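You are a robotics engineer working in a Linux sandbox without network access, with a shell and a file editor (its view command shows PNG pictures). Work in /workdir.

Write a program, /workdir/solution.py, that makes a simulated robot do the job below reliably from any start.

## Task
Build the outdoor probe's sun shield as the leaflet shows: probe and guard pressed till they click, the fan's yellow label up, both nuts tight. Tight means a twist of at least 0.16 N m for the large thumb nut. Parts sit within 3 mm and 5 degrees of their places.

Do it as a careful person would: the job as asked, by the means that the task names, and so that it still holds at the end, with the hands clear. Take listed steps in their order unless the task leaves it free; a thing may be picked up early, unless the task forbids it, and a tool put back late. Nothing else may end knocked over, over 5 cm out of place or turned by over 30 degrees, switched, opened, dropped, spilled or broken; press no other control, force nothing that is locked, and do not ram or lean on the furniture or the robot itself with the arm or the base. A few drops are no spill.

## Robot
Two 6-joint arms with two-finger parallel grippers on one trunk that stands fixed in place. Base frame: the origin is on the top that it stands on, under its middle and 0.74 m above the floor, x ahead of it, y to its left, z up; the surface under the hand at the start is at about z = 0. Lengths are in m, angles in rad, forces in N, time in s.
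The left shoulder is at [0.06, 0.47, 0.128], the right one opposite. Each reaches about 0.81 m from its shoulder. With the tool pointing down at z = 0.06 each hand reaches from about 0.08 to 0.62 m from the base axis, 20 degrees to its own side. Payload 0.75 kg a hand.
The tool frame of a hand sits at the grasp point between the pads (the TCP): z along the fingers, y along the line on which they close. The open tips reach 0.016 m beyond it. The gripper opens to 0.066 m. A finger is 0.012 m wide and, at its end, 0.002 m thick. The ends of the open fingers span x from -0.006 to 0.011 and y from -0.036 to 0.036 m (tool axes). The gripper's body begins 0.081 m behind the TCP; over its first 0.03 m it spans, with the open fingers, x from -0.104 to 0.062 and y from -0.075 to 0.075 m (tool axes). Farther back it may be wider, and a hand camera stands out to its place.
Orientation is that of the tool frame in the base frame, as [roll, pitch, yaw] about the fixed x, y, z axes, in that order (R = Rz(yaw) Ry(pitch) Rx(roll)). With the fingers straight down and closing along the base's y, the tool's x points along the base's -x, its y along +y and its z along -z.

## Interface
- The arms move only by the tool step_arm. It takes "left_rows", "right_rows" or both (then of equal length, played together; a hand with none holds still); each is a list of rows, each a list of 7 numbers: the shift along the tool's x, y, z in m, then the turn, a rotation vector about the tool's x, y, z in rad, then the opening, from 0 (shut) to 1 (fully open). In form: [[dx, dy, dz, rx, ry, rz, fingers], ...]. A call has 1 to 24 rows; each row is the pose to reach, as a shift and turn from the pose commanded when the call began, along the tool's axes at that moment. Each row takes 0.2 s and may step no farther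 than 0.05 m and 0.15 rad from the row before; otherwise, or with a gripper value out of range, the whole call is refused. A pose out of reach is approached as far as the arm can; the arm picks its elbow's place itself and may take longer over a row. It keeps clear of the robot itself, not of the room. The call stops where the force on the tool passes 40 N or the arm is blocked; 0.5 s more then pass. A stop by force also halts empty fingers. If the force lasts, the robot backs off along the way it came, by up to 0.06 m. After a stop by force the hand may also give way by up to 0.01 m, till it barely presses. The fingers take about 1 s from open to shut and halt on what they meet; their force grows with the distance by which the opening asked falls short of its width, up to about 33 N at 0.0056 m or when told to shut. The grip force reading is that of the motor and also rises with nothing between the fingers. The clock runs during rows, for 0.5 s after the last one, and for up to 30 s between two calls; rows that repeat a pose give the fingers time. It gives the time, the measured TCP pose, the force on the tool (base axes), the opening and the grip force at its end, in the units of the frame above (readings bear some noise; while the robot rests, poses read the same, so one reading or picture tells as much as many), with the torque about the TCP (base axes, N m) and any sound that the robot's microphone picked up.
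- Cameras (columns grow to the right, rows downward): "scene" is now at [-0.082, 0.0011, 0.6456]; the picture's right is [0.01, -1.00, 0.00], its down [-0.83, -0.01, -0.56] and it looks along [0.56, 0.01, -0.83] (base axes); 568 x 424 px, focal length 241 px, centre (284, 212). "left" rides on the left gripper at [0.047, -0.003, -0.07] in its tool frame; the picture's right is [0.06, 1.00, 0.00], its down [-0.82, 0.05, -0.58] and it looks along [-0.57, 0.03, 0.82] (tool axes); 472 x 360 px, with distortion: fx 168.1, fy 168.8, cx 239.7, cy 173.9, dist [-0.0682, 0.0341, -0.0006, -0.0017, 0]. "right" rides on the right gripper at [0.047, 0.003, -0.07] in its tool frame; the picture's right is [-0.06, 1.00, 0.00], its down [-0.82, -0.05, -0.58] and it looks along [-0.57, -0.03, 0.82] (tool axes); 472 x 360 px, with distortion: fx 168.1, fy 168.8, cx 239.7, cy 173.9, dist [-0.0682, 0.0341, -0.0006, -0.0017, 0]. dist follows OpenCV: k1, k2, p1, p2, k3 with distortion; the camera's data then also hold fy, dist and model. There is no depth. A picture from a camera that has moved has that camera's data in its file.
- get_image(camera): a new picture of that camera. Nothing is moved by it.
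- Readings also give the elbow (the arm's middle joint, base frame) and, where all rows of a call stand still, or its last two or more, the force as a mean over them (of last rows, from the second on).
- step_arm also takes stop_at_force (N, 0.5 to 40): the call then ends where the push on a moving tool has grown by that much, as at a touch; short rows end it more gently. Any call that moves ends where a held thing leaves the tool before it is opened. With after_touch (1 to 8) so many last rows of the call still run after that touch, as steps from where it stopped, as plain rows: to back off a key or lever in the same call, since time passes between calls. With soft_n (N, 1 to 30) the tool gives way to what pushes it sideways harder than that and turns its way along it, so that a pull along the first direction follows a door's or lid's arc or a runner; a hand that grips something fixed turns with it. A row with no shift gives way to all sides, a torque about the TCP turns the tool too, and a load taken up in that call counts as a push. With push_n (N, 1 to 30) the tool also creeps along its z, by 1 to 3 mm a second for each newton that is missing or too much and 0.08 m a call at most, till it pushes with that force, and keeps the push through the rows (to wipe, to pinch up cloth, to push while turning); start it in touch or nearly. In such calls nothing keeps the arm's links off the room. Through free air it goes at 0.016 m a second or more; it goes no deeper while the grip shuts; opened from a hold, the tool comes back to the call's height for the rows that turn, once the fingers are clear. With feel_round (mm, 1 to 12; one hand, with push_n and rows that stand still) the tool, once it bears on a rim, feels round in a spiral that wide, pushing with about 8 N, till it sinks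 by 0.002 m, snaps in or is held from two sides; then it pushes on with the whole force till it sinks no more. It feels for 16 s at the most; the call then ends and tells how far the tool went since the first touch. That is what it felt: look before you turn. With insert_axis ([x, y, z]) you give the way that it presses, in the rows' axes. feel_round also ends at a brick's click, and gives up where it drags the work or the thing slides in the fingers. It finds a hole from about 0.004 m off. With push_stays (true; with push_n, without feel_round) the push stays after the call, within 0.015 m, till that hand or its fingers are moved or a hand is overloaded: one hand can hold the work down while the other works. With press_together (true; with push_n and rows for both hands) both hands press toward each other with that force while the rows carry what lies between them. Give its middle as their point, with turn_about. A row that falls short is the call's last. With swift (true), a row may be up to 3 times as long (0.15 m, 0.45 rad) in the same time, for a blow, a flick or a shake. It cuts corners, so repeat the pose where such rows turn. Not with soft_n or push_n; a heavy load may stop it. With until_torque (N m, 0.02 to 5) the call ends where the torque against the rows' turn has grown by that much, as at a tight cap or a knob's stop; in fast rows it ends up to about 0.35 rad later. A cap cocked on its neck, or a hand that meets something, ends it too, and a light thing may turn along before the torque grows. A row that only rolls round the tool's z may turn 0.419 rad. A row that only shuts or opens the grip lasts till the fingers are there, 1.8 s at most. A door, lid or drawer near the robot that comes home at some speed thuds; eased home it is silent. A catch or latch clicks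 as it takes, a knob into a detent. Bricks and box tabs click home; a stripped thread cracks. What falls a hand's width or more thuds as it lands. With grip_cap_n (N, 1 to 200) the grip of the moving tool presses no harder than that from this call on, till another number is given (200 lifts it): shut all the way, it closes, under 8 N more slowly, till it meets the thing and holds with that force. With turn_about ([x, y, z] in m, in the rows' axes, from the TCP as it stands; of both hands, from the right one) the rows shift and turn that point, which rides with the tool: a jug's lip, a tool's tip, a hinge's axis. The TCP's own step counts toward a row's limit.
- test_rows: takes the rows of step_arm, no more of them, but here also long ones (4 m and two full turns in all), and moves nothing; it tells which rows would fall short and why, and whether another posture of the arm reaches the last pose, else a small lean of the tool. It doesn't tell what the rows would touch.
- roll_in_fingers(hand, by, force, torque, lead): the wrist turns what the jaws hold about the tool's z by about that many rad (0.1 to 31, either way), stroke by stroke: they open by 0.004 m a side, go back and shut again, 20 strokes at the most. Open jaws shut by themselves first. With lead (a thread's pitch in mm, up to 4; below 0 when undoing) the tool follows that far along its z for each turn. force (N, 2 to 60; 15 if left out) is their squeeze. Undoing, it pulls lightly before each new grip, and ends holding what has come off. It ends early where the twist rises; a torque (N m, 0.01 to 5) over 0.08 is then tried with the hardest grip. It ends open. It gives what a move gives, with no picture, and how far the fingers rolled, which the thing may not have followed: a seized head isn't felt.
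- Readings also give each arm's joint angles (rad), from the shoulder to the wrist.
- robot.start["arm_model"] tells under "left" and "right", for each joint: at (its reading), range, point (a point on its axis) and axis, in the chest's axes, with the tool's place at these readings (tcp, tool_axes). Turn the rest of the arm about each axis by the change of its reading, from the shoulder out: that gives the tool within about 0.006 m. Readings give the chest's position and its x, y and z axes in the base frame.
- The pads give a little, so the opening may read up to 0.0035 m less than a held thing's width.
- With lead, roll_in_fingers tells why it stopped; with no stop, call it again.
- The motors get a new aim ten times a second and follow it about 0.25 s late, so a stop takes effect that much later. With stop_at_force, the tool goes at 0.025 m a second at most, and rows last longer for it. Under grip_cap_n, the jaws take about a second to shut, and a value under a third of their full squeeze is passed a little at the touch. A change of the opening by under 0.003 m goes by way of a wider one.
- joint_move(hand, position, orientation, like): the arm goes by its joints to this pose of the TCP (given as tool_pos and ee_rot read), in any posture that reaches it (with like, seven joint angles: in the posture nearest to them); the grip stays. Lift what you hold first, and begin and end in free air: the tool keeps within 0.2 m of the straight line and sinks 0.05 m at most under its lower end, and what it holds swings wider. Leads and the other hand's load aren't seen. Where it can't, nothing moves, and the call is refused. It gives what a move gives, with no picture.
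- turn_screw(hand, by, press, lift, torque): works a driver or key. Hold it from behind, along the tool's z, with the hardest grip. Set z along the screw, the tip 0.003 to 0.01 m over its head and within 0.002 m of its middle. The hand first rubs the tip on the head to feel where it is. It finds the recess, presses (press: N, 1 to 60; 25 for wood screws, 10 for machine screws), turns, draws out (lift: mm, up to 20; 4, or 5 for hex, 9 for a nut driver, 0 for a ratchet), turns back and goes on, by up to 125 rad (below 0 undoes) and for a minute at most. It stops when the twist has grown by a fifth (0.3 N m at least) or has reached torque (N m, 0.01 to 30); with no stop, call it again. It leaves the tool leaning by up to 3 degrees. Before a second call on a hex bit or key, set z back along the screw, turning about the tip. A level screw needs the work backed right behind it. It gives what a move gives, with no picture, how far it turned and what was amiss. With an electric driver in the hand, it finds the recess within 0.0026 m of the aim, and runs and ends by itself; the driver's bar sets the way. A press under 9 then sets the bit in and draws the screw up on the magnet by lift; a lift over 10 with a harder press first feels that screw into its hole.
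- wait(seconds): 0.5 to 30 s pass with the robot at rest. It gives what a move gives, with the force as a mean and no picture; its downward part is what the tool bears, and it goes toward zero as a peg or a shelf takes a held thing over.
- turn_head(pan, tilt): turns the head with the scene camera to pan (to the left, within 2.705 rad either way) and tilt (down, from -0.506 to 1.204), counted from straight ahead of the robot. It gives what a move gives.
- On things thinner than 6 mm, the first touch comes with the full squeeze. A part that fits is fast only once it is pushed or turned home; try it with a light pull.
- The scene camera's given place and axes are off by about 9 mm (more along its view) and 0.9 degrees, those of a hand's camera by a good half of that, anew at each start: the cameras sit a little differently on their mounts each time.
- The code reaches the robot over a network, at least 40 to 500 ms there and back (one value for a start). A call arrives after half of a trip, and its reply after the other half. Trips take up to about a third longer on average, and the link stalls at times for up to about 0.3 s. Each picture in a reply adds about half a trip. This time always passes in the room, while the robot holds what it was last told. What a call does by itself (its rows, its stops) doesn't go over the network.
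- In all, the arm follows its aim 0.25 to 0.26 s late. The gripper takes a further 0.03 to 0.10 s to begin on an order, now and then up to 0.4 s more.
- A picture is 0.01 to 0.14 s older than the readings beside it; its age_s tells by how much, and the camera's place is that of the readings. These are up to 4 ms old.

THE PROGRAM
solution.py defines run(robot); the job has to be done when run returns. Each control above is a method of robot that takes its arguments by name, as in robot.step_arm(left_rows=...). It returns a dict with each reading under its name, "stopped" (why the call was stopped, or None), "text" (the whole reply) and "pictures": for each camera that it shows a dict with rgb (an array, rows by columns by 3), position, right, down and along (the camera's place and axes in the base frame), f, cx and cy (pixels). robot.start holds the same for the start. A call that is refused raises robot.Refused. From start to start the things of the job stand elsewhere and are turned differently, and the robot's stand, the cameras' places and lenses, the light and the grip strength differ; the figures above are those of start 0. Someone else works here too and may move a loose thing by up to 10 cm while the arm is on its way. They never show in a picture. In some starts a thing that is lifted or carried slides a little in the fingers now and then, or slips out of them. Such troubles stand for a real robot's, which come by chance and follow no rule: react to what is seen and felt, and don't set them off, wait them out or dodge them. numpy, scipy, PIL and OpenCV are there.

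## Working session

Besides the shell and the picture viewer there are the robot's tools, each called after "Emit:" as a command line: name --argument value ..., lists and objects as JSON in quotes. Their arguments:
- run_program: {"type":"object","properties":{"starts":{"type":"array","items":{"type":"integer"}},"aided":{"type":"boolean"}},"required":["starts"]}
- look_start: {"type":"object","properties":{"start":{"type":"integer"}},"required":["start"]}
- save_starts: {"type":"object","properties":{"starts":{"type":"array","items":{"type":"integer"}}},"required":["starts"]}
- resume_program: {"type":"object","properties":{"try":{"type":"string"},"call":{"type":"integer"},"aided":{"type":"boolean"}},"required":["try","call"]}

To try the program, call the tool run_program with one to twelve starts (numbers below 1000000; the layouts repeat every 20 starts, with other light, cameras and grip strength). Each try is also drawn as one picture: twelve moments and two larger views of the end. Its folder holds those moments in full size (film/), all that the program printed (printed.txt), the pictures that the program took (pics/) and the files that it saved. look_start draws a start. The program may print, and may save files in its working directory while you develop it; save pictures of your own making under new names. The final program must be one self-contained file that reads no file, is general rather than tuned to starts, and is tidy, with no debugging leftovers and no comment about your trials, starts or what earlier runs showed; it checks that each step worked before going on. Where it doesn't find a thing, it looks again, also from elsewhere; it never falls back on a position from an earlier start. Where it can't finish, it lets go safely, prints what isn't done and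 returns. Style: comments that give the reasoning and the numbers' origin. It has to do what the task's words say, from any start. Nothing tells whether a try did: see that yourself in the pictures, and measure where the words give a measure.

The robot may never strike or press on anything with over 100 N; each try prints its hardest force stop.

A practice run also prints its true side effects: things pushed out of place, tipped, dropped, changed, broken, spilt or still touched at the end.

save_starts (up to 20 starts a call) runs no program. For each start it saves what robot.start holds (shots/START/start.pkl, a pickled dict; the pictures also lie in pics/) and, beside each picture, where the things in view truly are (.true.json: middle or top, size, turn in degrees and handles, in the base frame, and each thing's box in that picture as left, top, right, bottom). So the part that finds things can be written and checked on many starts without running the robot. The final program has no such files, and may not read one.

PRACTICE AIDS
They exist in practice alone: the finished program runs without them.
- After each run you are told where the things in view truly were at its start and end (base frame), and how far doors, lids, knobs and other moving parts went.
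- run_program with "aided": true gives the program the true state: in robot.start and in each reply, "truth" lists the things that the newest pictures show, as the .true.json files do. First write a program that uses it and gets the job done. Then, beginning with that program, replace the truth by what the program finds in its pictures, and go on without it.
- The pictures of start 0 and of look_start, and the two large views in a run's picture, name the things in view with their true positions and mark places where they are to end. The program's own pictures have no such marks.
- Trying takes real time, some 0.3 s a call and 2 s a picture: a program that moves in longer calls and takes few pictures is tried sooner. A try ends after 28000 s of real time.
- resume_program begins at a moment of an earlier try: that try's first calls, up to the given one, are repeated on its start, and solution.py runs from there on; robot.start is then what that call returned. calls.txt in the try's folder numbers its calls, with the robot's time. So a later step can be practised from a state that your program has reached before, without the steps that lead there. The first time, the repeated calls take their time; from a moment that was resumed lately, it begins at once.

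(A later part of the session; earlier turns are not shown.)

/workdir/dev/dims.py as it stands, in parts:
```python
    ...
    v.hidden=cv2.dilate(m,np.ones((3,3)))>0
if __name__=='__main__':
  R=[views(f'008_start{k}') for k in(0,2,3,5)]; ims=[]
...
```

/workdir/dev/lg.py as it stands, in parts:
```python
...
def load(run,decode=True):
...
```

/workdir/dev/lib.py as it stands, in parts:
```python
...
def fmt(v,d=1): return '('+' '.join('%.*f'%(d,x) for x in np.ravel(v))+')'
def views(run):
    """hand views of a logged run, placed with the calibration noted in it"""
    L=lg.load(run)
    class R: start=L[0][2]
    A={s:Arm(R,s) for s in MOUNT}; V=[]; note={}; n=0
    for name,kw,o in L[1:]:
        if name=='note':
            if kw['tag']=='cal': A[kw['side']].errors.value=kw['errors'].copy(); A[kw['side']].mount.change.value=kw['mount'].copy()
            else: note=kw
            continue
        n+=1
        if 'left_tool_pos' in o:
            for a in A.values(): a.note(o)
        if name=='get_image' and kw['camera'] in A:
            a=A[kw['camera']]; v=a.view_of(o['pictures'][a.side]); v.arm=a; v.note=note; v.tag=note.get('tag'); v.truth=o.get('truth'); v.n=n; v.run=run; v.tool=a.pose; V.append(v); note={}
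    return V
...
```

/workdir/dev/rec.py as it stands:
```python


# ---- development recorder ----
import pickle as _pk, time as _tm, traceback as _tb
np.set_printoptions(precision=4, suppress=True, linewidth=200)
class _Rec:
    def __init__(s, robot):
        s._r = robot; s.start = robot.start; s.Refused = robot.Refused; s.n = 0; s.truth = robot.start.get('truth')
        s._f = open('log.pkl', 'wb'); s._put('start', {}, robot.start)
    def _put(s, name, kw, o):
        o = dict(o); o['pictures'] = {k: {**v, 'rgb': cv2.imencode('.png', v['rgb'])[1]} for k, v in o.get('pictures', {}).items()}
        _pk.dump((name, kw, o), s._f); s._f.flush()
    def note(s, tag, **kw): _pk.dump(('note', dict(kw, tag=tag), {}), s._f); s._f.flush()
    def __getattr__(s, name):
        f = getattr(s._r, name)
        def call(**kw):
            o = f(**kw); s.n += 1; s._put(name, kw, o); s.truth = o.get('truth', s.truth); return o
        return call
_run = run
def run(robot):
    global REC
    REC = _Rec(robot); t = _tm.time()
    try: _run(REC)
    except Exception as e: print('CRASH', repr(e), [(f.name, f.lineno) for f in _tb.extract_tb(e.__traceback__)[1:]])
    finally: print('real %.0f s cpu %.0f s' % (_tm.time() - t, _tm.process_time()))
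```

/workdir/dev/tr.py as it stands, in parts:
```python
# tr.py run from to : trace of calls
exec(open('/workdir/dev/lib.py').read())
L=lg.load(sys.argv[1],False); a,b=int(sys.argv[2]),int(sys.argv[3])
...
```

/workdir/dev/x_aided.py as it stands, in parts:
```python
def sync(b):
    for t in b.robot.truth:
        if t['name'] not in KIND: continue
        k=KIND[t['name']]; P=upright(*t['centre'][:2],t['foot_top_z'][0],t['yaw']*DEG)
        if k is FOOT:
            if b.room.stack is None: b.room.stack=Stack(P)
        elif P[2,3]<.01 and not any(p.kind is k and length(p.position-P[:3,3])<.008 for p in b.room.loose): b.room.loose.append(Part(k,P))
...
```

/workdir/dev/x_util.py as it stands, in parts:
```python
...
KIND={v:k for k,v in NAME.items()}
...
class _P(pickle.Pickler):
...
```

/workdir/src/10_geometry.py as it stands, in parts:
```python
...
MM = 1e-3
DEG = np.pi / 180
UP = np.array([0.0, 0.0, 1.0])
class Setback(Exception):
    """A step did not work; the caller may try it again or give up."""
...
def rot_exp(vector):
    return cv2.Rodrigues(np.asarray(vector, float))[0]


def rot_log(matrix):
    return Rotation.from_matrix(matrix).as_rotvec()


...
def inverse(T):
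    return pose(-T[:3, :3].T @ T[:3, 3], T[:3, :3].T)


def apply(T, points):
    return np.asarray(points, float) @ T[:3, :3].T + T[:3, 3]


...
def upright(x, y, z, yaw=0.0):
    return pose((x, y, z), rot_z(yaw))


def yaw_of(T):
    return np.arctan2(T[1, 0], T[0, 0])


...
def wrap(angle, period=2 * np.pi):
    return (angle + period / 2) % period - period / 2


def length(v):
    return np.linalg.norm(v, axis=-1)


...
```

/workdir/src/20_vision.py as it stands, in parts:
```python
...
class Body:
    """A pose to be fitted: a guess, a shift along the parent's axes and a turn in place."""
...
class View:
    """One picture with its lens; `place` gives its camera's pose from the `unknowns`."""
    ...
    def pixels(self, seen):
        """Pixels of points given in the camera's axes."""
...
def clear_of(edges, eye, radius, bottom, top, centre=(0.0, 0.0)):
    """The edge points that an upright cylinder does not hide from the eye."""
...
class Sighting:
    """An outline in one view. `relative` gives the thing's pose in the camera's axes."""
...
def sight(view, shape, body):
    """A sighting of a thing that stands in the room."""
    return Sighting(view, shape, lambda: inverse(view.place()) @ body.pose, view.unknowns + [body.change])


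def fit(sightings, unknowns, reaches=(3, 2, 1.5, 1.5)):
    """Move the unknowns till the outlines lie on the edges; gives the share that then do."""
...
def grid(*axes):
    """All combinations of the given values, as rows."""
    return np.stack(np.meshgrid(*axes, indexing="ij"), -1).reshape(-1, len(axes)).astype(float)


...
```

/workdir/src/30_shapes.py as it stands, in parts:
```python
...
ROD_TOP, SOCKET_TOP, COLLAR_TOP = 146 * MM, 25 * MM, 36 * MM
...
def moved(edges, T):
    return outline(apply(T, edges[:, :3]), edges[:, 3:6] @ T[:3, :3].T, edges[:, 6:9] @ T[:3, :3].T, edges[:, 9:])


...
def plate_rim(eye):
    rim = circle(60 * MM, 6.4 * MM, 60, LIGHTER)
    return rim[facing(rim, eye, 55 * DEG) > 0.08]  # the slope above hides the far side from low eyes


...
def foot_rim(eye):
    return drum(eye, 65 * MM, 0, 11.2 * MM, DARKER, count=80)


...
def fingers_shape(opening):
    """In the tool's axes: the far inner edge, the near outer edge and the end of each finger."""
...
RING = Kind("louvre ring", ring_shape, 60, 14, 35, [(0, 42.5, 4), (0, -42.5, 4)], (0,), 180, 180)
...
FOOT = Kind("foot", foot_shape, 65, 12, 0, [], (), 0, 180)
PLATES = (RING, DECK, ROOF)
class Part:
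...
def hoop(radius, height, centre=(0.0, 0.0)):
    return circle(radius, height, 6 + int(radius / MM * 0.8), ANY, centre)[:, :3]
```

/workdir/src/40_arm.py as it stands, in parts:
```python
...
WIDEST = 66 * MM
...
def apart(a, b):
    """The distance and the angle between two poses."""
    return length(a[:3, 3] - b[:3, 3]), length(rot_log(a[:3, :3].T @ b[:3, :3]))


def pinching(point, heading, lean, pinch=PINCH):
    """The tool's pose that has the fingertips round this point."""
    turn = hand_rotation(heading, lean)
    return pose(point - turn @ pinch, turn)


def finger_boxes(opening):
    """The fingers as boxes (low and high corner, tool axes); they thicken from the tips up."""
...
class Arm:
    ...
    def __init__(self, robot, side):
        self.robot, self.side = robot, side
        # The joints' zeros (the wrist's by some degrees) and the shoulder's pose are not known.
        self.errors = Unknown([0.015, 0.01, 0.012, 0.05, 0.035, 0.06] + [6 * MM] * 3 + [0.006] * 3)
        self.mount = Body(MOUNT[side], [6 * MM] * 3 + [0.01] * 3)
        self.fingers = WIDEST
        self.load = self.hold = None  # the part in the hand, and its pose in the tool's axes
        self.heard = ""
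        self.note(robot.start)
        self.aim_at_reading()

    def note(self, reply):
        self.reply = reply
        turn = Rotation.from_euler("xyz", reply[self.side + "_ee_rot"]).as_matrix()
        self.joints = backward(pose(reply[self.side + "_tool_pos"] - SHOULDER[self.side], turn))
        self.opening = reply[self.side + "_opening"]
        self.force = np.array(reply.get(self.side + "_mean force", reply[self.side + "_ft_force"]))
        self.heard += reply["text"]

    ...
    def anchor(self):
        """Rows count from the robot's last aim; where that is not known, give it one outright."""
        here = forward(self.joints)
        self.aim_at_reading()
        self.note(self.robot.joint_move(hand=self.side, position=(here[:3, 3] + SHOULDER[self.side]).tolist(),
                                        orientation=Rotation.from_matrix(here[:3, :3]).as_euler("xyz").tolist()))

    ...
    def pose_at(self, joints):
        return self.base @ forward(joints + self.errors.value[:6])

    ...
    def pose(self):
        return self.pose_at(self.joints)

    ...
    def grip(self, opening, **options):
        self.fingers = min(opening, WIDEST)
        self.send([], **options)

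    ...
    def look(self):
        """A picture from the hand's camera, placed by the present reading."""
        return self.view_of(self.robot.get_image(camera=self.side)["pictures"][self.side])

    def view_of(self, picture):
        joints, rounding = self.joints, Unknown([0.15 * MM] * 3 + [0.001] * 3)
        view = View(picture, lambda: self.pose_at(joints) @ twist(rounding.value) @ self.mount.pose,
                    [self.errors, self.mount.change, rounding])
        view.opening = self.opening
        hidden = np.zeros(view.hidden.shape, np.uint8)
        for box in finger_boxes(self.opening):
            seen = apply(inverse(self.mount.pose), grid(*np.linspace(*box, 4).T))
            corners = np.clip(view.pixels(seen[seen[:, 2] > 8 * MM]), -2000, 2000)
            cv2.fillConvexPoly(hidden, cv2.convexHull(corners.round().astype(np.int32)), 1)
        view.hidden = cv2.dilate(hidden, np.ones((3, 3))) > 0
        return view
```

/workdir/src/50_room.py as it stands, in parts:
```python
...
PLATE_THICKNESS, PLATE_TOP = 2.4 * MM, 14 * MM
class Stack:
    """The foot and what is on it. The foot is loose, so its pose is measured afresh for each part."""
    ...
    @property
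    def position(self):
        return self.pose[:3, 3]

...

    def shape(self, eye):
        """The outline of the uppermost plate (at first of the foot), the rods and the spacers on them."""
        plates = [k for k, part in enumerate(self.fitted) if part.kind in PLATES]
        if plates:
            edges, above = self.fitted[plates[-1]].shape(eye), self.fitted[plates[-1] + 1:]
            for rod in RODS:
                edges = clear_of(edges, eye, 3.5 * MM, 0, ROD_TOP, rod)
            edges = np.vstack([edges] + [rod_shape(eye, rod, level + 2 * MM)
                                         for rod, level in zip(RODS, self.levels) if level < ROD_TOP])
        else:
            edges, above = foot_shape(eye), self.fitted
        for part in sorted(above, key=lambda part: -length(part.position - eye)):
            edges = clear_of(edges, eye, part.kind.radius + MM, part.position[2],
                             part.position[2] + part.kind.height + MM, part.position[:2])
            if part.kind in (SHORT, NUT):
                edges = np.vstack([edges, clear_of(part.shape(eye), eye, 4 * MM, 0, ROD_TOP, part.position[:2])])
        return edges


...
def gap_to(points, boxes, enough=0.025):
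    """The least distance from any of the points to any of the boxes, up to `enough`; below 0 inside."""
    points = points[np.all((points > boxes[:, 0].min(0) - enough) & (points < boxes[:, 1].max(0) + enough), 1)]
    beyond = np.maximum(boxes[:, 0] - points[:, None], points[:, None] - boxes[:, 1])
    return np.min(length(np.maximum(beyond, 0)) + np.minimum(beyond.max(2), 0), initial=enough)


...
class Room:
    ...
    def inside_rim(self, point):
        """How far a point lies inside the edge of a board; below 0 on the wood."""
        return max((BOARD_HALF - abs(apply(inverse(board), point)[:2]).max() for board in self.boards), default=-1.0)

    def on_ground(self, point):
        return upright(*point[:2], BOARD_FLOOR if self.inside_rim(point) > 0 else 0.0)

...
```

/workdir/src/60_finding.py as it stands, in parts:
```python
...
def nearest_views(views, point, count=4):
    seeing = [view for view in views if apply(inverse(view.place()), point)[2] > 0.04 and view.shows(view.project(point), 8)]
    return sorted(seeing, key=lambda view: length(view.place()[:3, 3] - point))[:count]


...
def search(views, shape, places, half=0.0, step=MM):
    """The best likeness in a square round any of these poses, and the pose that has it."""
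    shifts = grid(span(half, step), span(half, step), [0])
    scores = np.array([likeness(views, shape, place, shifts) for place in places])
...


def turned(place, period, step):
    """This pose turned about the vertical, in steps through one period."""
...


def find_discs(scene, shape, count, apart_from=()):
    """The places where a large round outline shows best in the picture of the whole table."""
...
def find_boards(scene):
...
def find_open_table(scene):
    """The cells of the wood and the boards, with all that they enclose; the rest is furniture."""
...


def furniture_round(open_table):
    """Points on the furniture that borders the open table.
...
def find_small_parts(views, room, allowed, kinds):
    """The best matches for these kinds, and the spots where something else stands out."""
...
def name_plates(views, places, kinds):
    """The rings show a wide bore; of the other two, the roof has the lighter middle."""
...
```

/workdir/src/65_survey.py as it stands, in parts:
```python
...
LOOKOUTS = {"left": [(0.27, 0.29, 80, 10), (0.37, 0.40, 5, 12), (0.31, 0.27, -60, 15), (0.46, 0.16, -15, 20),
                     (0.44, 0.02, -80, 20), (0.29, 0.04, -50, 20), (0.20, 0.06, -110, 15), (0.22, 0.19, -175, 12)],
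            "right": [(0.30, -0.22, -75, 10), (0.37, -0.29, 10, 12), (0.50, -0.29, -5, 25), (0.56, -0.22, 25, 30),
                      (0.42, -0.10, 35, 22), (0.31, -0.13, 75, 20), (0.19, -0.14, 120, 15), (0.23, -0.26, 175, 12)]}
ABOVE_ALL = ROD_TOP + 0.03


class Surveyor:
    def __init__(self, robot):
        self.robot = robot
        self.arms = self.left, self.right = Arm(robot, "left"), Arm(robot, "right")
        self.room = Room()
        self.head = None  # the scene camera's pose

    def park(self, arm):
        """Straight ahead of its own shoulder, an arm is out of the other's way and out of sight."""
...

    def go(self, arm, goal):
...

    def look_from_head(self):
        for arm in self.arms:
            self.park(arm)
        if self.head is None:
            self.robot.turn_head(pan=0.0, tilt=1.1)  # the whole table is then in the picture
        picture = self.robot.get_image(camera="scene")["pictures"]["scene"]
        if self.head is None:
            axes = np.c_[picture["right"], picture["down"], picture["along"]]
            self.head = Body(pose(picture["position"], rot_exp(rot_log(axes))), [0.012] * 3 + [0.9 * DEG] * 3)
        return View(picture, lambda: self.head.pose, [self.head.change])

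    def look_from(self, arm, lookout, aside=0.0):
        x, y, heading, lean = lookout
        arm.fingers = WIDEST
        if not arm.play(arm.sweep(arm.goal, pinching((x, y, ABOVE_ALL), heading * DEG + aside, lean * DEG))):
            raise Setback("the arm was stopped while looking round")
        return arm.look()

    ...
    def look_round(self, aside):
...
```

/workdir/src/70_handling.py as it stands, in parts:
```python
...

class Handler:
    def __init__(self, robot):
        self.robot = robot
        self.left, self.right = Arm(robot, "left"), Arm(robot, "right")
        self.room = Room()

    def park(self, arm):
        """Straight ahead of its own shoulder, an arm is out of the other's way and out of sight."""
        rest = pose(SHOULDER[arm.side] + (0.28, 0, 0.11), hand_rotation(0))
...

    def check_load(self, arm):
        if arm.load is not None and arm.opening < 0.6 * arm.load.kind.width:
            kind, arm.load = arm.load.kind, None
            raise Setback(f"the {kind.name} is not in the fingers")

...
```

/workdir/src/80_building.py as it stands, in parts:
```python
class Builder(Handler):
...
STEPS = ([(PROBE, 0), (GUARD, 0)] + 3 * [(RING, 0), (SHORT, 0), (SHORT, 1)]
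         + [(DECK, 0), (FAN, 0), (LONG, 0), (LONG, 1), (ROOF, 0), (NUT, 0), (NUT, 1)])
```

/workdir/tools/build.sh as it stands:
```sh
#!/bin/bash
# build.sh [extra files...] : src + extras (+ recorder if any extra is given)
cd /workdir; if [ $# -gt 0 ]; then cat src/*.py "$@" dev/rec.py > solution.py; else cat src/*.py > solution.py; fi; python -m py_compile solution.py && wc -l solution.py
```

```bash
cd /workdir && python - <<'EOF'
s=open('src/65_survey.py').read()
a=s.index('    def look_from(self, arm, lookout')
s=s[:a]+'''    def look_round(self, arm, aside):
        views = []
        for x, y, heading, lean in LOOKOUTS[arm.side]:
            arm.fingers = WIDEST
            self.go(arm, pinching((x, y, ROD_TOP + 0.03), heading * DEG + aside, lean * DEG))
            views.append(arm.look())
            if len(views) == 6 and not self.calibrated:  # here the fingers stand against the light room
                arm.grip(0.02, rest=2)
                arm.measure_mount([views[-1], arm.look()])
        for view in views:
            view.hidden = arm.behind_fingers(view)
        return views

    def fit_landmarks(self, scene, views, landmarks):
        """Give the poses of (shape, rough pose) pairs; the first time, also learn the arms' errors.

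        The scene camera puts things up to 3 cm off and a wrist may be 7 degrees off, which makes
        some 25 pixels in the near views. These come first, the farther ones once all is close.
        """
        def sightings(within):
            return [sight(view, shape, body) for (shape, _), body in zip(landmarks, bodies) for view in views + [scene]
                    if view is scene or apart(view.place(), body.pose)[0] < within]

        bodies = [Body(place, [0.03, 0.03, 0.2 * MM, 1e-4, 1e-4, 0.05 if shape is board_shape else 1e-4])
                  for shape, place in landmarks]
        unknowns = [body.change for body in bodies]
        if self.calibrated:
            fit(sightings(0.5), unknowns, (8, 5, 3, 2))
        else:
            unknowns += [self.head.change] + [arm.errors for arm in self.arms]
            fit(sightings(0.45), unknowns, (28, 24, 20, 16, 12, 8, 5))
            fit(sightings(0.6), unknowns, (8, 6, 4, 3))
            unknowns += [arm.mount.change for arm in self.arms] + [view.unknowns[-1] for view in views]
            share = fit(sightings(0.6) + self.left.of_fingers + self.right.of_fingers, unknowns, (3, 2, 1.5))
            for arm in self.arms:
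                arm.goal = arm.pose_at(arm.wanted)
            if share < 0.6:
                raise Setback("the pictures do not agree with each other")
            self.calibrated = True
        return [upright(*body.pose[:2, 3], body.guess[2, 3], yaw_of(body.pose)) for body in bodies]

    def make_out(self, scene, views, kinds):
        """Fill the room with the boards, the stack, the furniture and the loose parts of these kinds."""
        room, stack = self.room, self.room.stack or Stack(np.eye(4))
        plate_kinds = [kind for kind in kinds if kind in PLATES]
        room.boards = find_boards(scene)
        foot = find_discs(scene, stack.rims, 1)
        plates = [room.on_ground(place[:3, 3]) for place in find_discs(scene, plate_rim, len(plate_kinds), foot)]
        foot, *places = self.fit_landmarks(scene, views, [(stack.rims, foot[0])] + [(plate_rim, place) for place in plates]
                                           + [(board_shape, board) for board in room.boards])
        plates, room.boards = places[:len(plates)], places[len(plates):]
        turns = turned(upright(*foot[:3, 3], yaw_of(stack.pose) - np.pi / 2), np.pi, 2 * DEG)
        stack.pose = search(nearest_views(views, foot[:3, 3] + UP * 0.06), stack.shape, turns)[1]
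        room.stack, room.loose = stack, name_plates(views + [scene], plates, plate_kinds)

        open_table = find_open_table(scene)
        allowed = ndimage.binary_erosion(open_table, iterations=3)
        for thing in room.loose + [stack]:
            allowed &= length((TABLE - thing.position)[..., :2]) > FOOT.radius
        small, others = find_small_parts(views, room, allowed, [kind for kind in kinds if kind not in PLATES])
        room.loose += small
        # What else stands out within a board is a peg or a cup of the board's own.
        room.furniture = np.vstack([furniture_round(open_table)] + [hoop(7 * MM, 15 * MM, spot[:2]) for spot in others
                                                                    if room.inside_rim(spot) > 0.015])

    def survey(self, kinds):
        """Find all that is still to be fitted; while something is missing, look again, turned aside."""
        for aside in (0.0, 0.4, -0.4):
            scene = self.look_from_head()
            self.make_out(scene, self.look_round(self.right, aside) + self.look_round(self.left, aside), kinds)
            if len(self.room.loose) == len(kinds):
                break
        self.room.surveyed = True
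'''
s=s.replace("ABOVE_ALL = ROD_TOP + 0.03\n","").replace("        self.head = None  # the scene camera's pose\n","        self.head = None  # the scene camera's pose\n        self.calibrated = False\n")
open('src/65_survey.py','w').write(s)

s=open('src/40_arm.py').read()
a=s.index('        view.opening = self.opening')
s=s[:a]+'''        view.opening = self.opening
        view.hidden = self.behind_fingers(view)
        return view

    def behind_fingers(self, view):
        hidden = np.zeros(view.hidden.shape, np.uint8)
        for box in finger_boxes(view.opening):
            seen = apply(inverse(self.mount.pose), grid(*np.linspace(*box, 4).T))
            corners = np.clip(view.pixels(seen[seen[:, 2] > 8 * MM]), -2000, 2000)
            cv2.fillConvexPoly(hidden, cv2.convexHull(corners.round().astype(np.int32)), 1)
        return cv2.dilate(hidden, np.ones((3, 3))) > 0

    def measure_mount(self, views):
        """The fingers, seen at two openings, show how the camera sits on the hand."""
        self.of_fingers = [Sighting(view, lambda eye, view=view: fingers_shape(view.opening),
                                    lambda: inverse(self.mount.pose), [self.mount.change], masked=False) for view in views]
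        fit(self.of_fingers, [self.mount.change], (16, 12, 8, 5, 3, 2, 1.5))
'''
s=s.replace("        self.fingers = WIDEST\n        self.load","        self.of_fingers = []  # the sightings that the mount is measured by\n        self.fingers = WIDEST\n        self.load")
open('src/40_arm.py','w').write(s)

s=open('src/50_room.py').read()
s=s.replace('''    def shape(self, eye):
        """The outline of the uppermost''','''    def rims(self, eye):
        """What shows of the stack however it is turned: the foot's rim and the uppermost plate's."""
        plates = [part for part in self.fitted if part.kind in PLATES]
        if not plates:
            return foot_rim(eye)
        top = plates[-1].position
        return np.vstack([clear_of(foot_rim(eye), eye, RING.radius + MM, plates[0].position[2], top[2] + PLATE_TOP),
                          moved(plate_rim(eye - top), pose(top))])

    def shape(self, eye):
        """The outline of the uppermost''')
open('src/50_room.py','w').write(s)
EOF
cat > dev/x_data.py <<'EOF'

def run(robot):
    b=Builder(robot)
    for a in (b.left,b.right): a.anchor(); b.park(a)
    for pan,tilt in ((1.3,1.0),(-1.3,.8),(-2.3,1.0),(2.3,1.0),(-.7,.1)):
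        robot.turn_head(pan=pan,tilt=tilt); robot.get_image(camera='scene')
    b.look_from_head(); b.look_round(b.right,0); b.look_round(b.left,0)
EOF
cat > dev/sv.py <<'EOF'
# replays the survey of a logged run offline: b,scene,views,truth = replay(run)
exec(open('/workdir/dev/lib.py').read())
def replay(run):
    L=lg.load(run)
    class R: start=L[0][2]
    b=Builder(R); A={a.side:a for a in b.arms}; V=[]; T=[]
    for name,kw,o in L:
        for t in o.get('truth') or []:
            if t['name'] in KIND and not any(u['name']==t['name'] and length(np.subtract(u['centre'],t['centre']))<.006 for u in T): T.append(t)
        if 'left_tool_pos' in o:
            for a in b.arms: a.note(o)
        if name=='get_image':
            c=kw['camera']; p=o['pictures'][c]
            if c=='scene': sp=p
            elif A[c].opening<.03: A[c].measure_mount([V[-1],A[c].view_of(p)])
            else: V.append(A[c].view_of(p)); V[-1].arm=A[c]
            if len(V)==16: break
    for v in V: v.hidden=v.arm.behind_fingers(v)
    b.head=Body(pose(sp['position'],rot_exp(rot_log(np.c_[sp['right'],sp['down'],sp['along']]))),[.012]*3+[.9*DEG]*3)
    return b,View(sp,lambda:b.head.pose,[b.head.change]),V,T
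def true_parts(b,T):
    P=[p for p in b.room.loose if p.kind in PLATES]+[b.room.stack]
    big=np.array([t['centre'][:2] for t in T if KIND[t['name']] in PLATES+(FOOT,)]); got=np.array([min(P,key=lambda p:length(p.position[:2]-x)).position[:2] for x in big])
    zb,zg=big@(1,1j),got@(1,1j); k=((zg-zg.mean())*np.conj(zb-zb.mean())).sum(); k/=abs(k); out=[]
    for t in T: z=(np.dot(t['centre'][:2],(1,1j))-zb.mean())*k+zg.mean(); out.append(Part(KIND[t['name']],upright(z.real,z.imag,t['foot_top_z'][0],t['yaw']*DEG+np.angle(k)))); out[-1].tilt=t['tilt']
    return out
def report(run):
    b,scene,V,T=replay(run); t=time.process_time(); b.make_out(scene,V,[k for k,_ in STEPS]); P=true_parts(b,T); bad=[]; E=[]; Y=[]
    for p in P:
        c=[q for q in b.room.loose if q.kind is p.kind] if p.kind is not FOOT else [b.room.stack]
        q=min(c,key=lambda q:length(q.position-p.position)) if c else None
        if q is None or length(q.position-p.position)>.005: bad.append(p.kind.name+fmt(p.position*1e3,0)+(fmt((q.position-p.position)*1e3,0) if q else ''))
        else:
            E.append(length(q.position-p.position)*1e3)
            if p.kind.period: Y.append(abs(wrap(yaw_of(q.pose)-yaw_of(p.pose),p.kind.period))/DEG)
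    low=min((q for q in b.room.loose if q.kind not in PLATES),key=lambda q:q.score)
    f=max((g for g in find_small_parts.guesses if all(q.gap_to(g[1][:3,3])>g[2].radius/2 for q in b.room.loose)),key=lambda g:g[0])
    print(run[9:],'%.0fs'%(time.process_time()-t),len(P),len(b.room.loose)+1,len(b.room.boards),'err %.1f yaw %.0f'%(max(E),max(Y)),'low',low.kind.name,'%.2f'%low.score,'false',f[2].name,'%.2f'%f[0],fmt(f[1][:2,3]*1e3,0),bad,[(p.kind.name,p.tilt) for p in P if p.tilt>2],flush=True)
    return b,scene,V,T
if __name__=='__main__' and sys.argv[0].endswith('sv.py'):
    import resource
    for r in sys.argv[1:]:
        b=report(os.path.basename(r))[0]; b.robot=None
        for a in b.arms: a.robot=None; a.of_fingers=[]; a.reply=None
        _P(open('/workdir/runs/%s/room.pkl'%os.path.basename(r),'wb')).dump((b,0))
    print('rss',resource.getrusage(0).ru_maxrss//1024)
EOF
export OMP_NUM_THREADS=1; python dev/sv.py runs/019_start1[0-5] & python dev/sv.py runs/019_start1[6-9] runs/019_start[23]; wait; tools/build.sh dev/x_util.py dev/x_data.py
```

```text
1589 solution.pyTraceback (most recent call last):
  File "/workdir/dev/sv.py", line 43, in <module>
    b=report(os.path.basename(r))[0]; b.robot=None
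      ~~~~~~^^^^^^^^^^^^^^^^^^^^^
  File "/workdir/dev/sv.py", line 28, in report
    b,scene,V,T=replay(run); t=time.process_time(); b.make_out(scene,V,[k for k,_ in STEPS]); P=true_parts(b,T); bad=[]; E=[]; Y=[]
                ~~~~~~^^^^^
  File "/workdir/dev/sv.py", line 6, in replay
    b=Builder(R); A={a.side:a for a in b.arms}; V=[]; T=[]
                                       ^^^^^^
AttributeError: 'Builder' object has no attribute 'arms'
Traceback (most recent call last):
  File "/workdir/dev/sv.py", line 43, in <module>
    b=report(os.path.basename(r))[0]; b.robot=None
      ~~~~~~^^^^^^^^^^^^^^^^^^^^^
  File "/workdir/dev/sv.py", line 28, in report
    b,scene,V,T=replay(run); t=time.process_time(); b.make_out(scene,V,[k for k,_ in STEPS]); P=true_parts(b,T); bad=[]; E=[]; Y=[]
                ~~~~~~^^^^^
  File "/workdir/dev/sv.py", line 6, in replay
    b=Builder(R); A={a.side:a for a in b.arms}; V=[]; T=[]
                                       ^^^^^^
AttributeError: 'Builder' object has no attribute 'arms'
```

```bash
cd /workdir && python - <<'EOF'
s=open('src/70_handling.py').read()
a=s.index('class Handler:'); b=s.index('    def check_load')
s=s[:a]+'class Handler(Surveyor):\n'+s[b:]
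open('src/70_handling.py','w').write(s)
EOF
export OMP_NUM_THREADS=1; python dev/sv.py runs/019_start1[0-5] & python dev/sv.py runs/019_start1[689] runs/019_start[23] runs/019_start17; wait; tools/build.sh dev/x_util.py dev/x_data.py
```

```text
16 21s 19 18 2 err 3.6 yaw 36 low short spacer 0.70 false probe 0.50 (35 -363) ['short spacer(278 -277 5)(1 -6 0)', 'long spacer(339 -310 0)(161 312 0)'] [('thumb nut', 22)]
10 22s 19 18 2 err 1.5 yaw 58 low long spacer 0.58 false long spacer 0.57 (452 -204) ['short spacer(315 -305 0)(75 25 5)', 'long spacer(451 -204 5)(-164 -17 0)'] []
18 20s 17 18 2 err 1.5 yaw 31 low long spacer 0.67 false probe 0.60 (26 -376) ['long spacer(647 -191 0)(-69 15 0)'] []
11 20s 19 19 2 err 2.2 yaw 80 low thumb nut 0.55 false probe 0.50 (56 353) ['thumb nut(179 275 0)(3 -7 0)'] []
12 21s 19 19 2 err 3.3 yaw 39 low thumb nut 0.69 false probe 0.63 (23 -373) [] [('thumb nut', 22)]
19 22s 19 19 2 err 1.9 yaw 29 low long spacer 0.55 false probe 0.48 (101 374) [] []
2 20s 19 19 2 err 2.2 yaw 25 low long spacer 0.83 false short spacer 0.74 (301 -179) [] []
13 21s 19 17 2 err 5.0 yaw 1 low short spacer 0.73 false probe 0.49 (101 375) ['short spacer(322 -349 0)(-1 -6 0)', 'fan(259 -279 5)(0 -12 0)', 'long spacer(384 -350 0)(93 337 0)', 'thumb nut(175 -36 0)(392 -263 0)'] []
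3 21s 19 19 2 err 3.1 yaw 67 low short spacer 0.51 false probe 0.52 (43 359) ['short spacer(313 -354 0)(123 108 5)'] []
14 21s 18 19 2 err 1.4 yaw 84 low long spacer 0.62 false long spacer 0.62 (389 -216) ['long spacer(388 -215 5)(-95 66 0)'] []
17 22s 19 19 2 err 3.5 yaw 65 low thumb nut 0.65 false short spacer 0.61 (350 -300) ['short spacer(352 -296 0)(30 32 5)'] [('thumb nut', 23), ('thumb nut', 21)]
rss 185
15 22s 19 19 2 err 2.1 yaw 77 low fan 0.50 false probe 0.52 (31 -367) ['short spacer(301 -306 0)(59 131 5)'] []
rss 184
1573 solution.py
```

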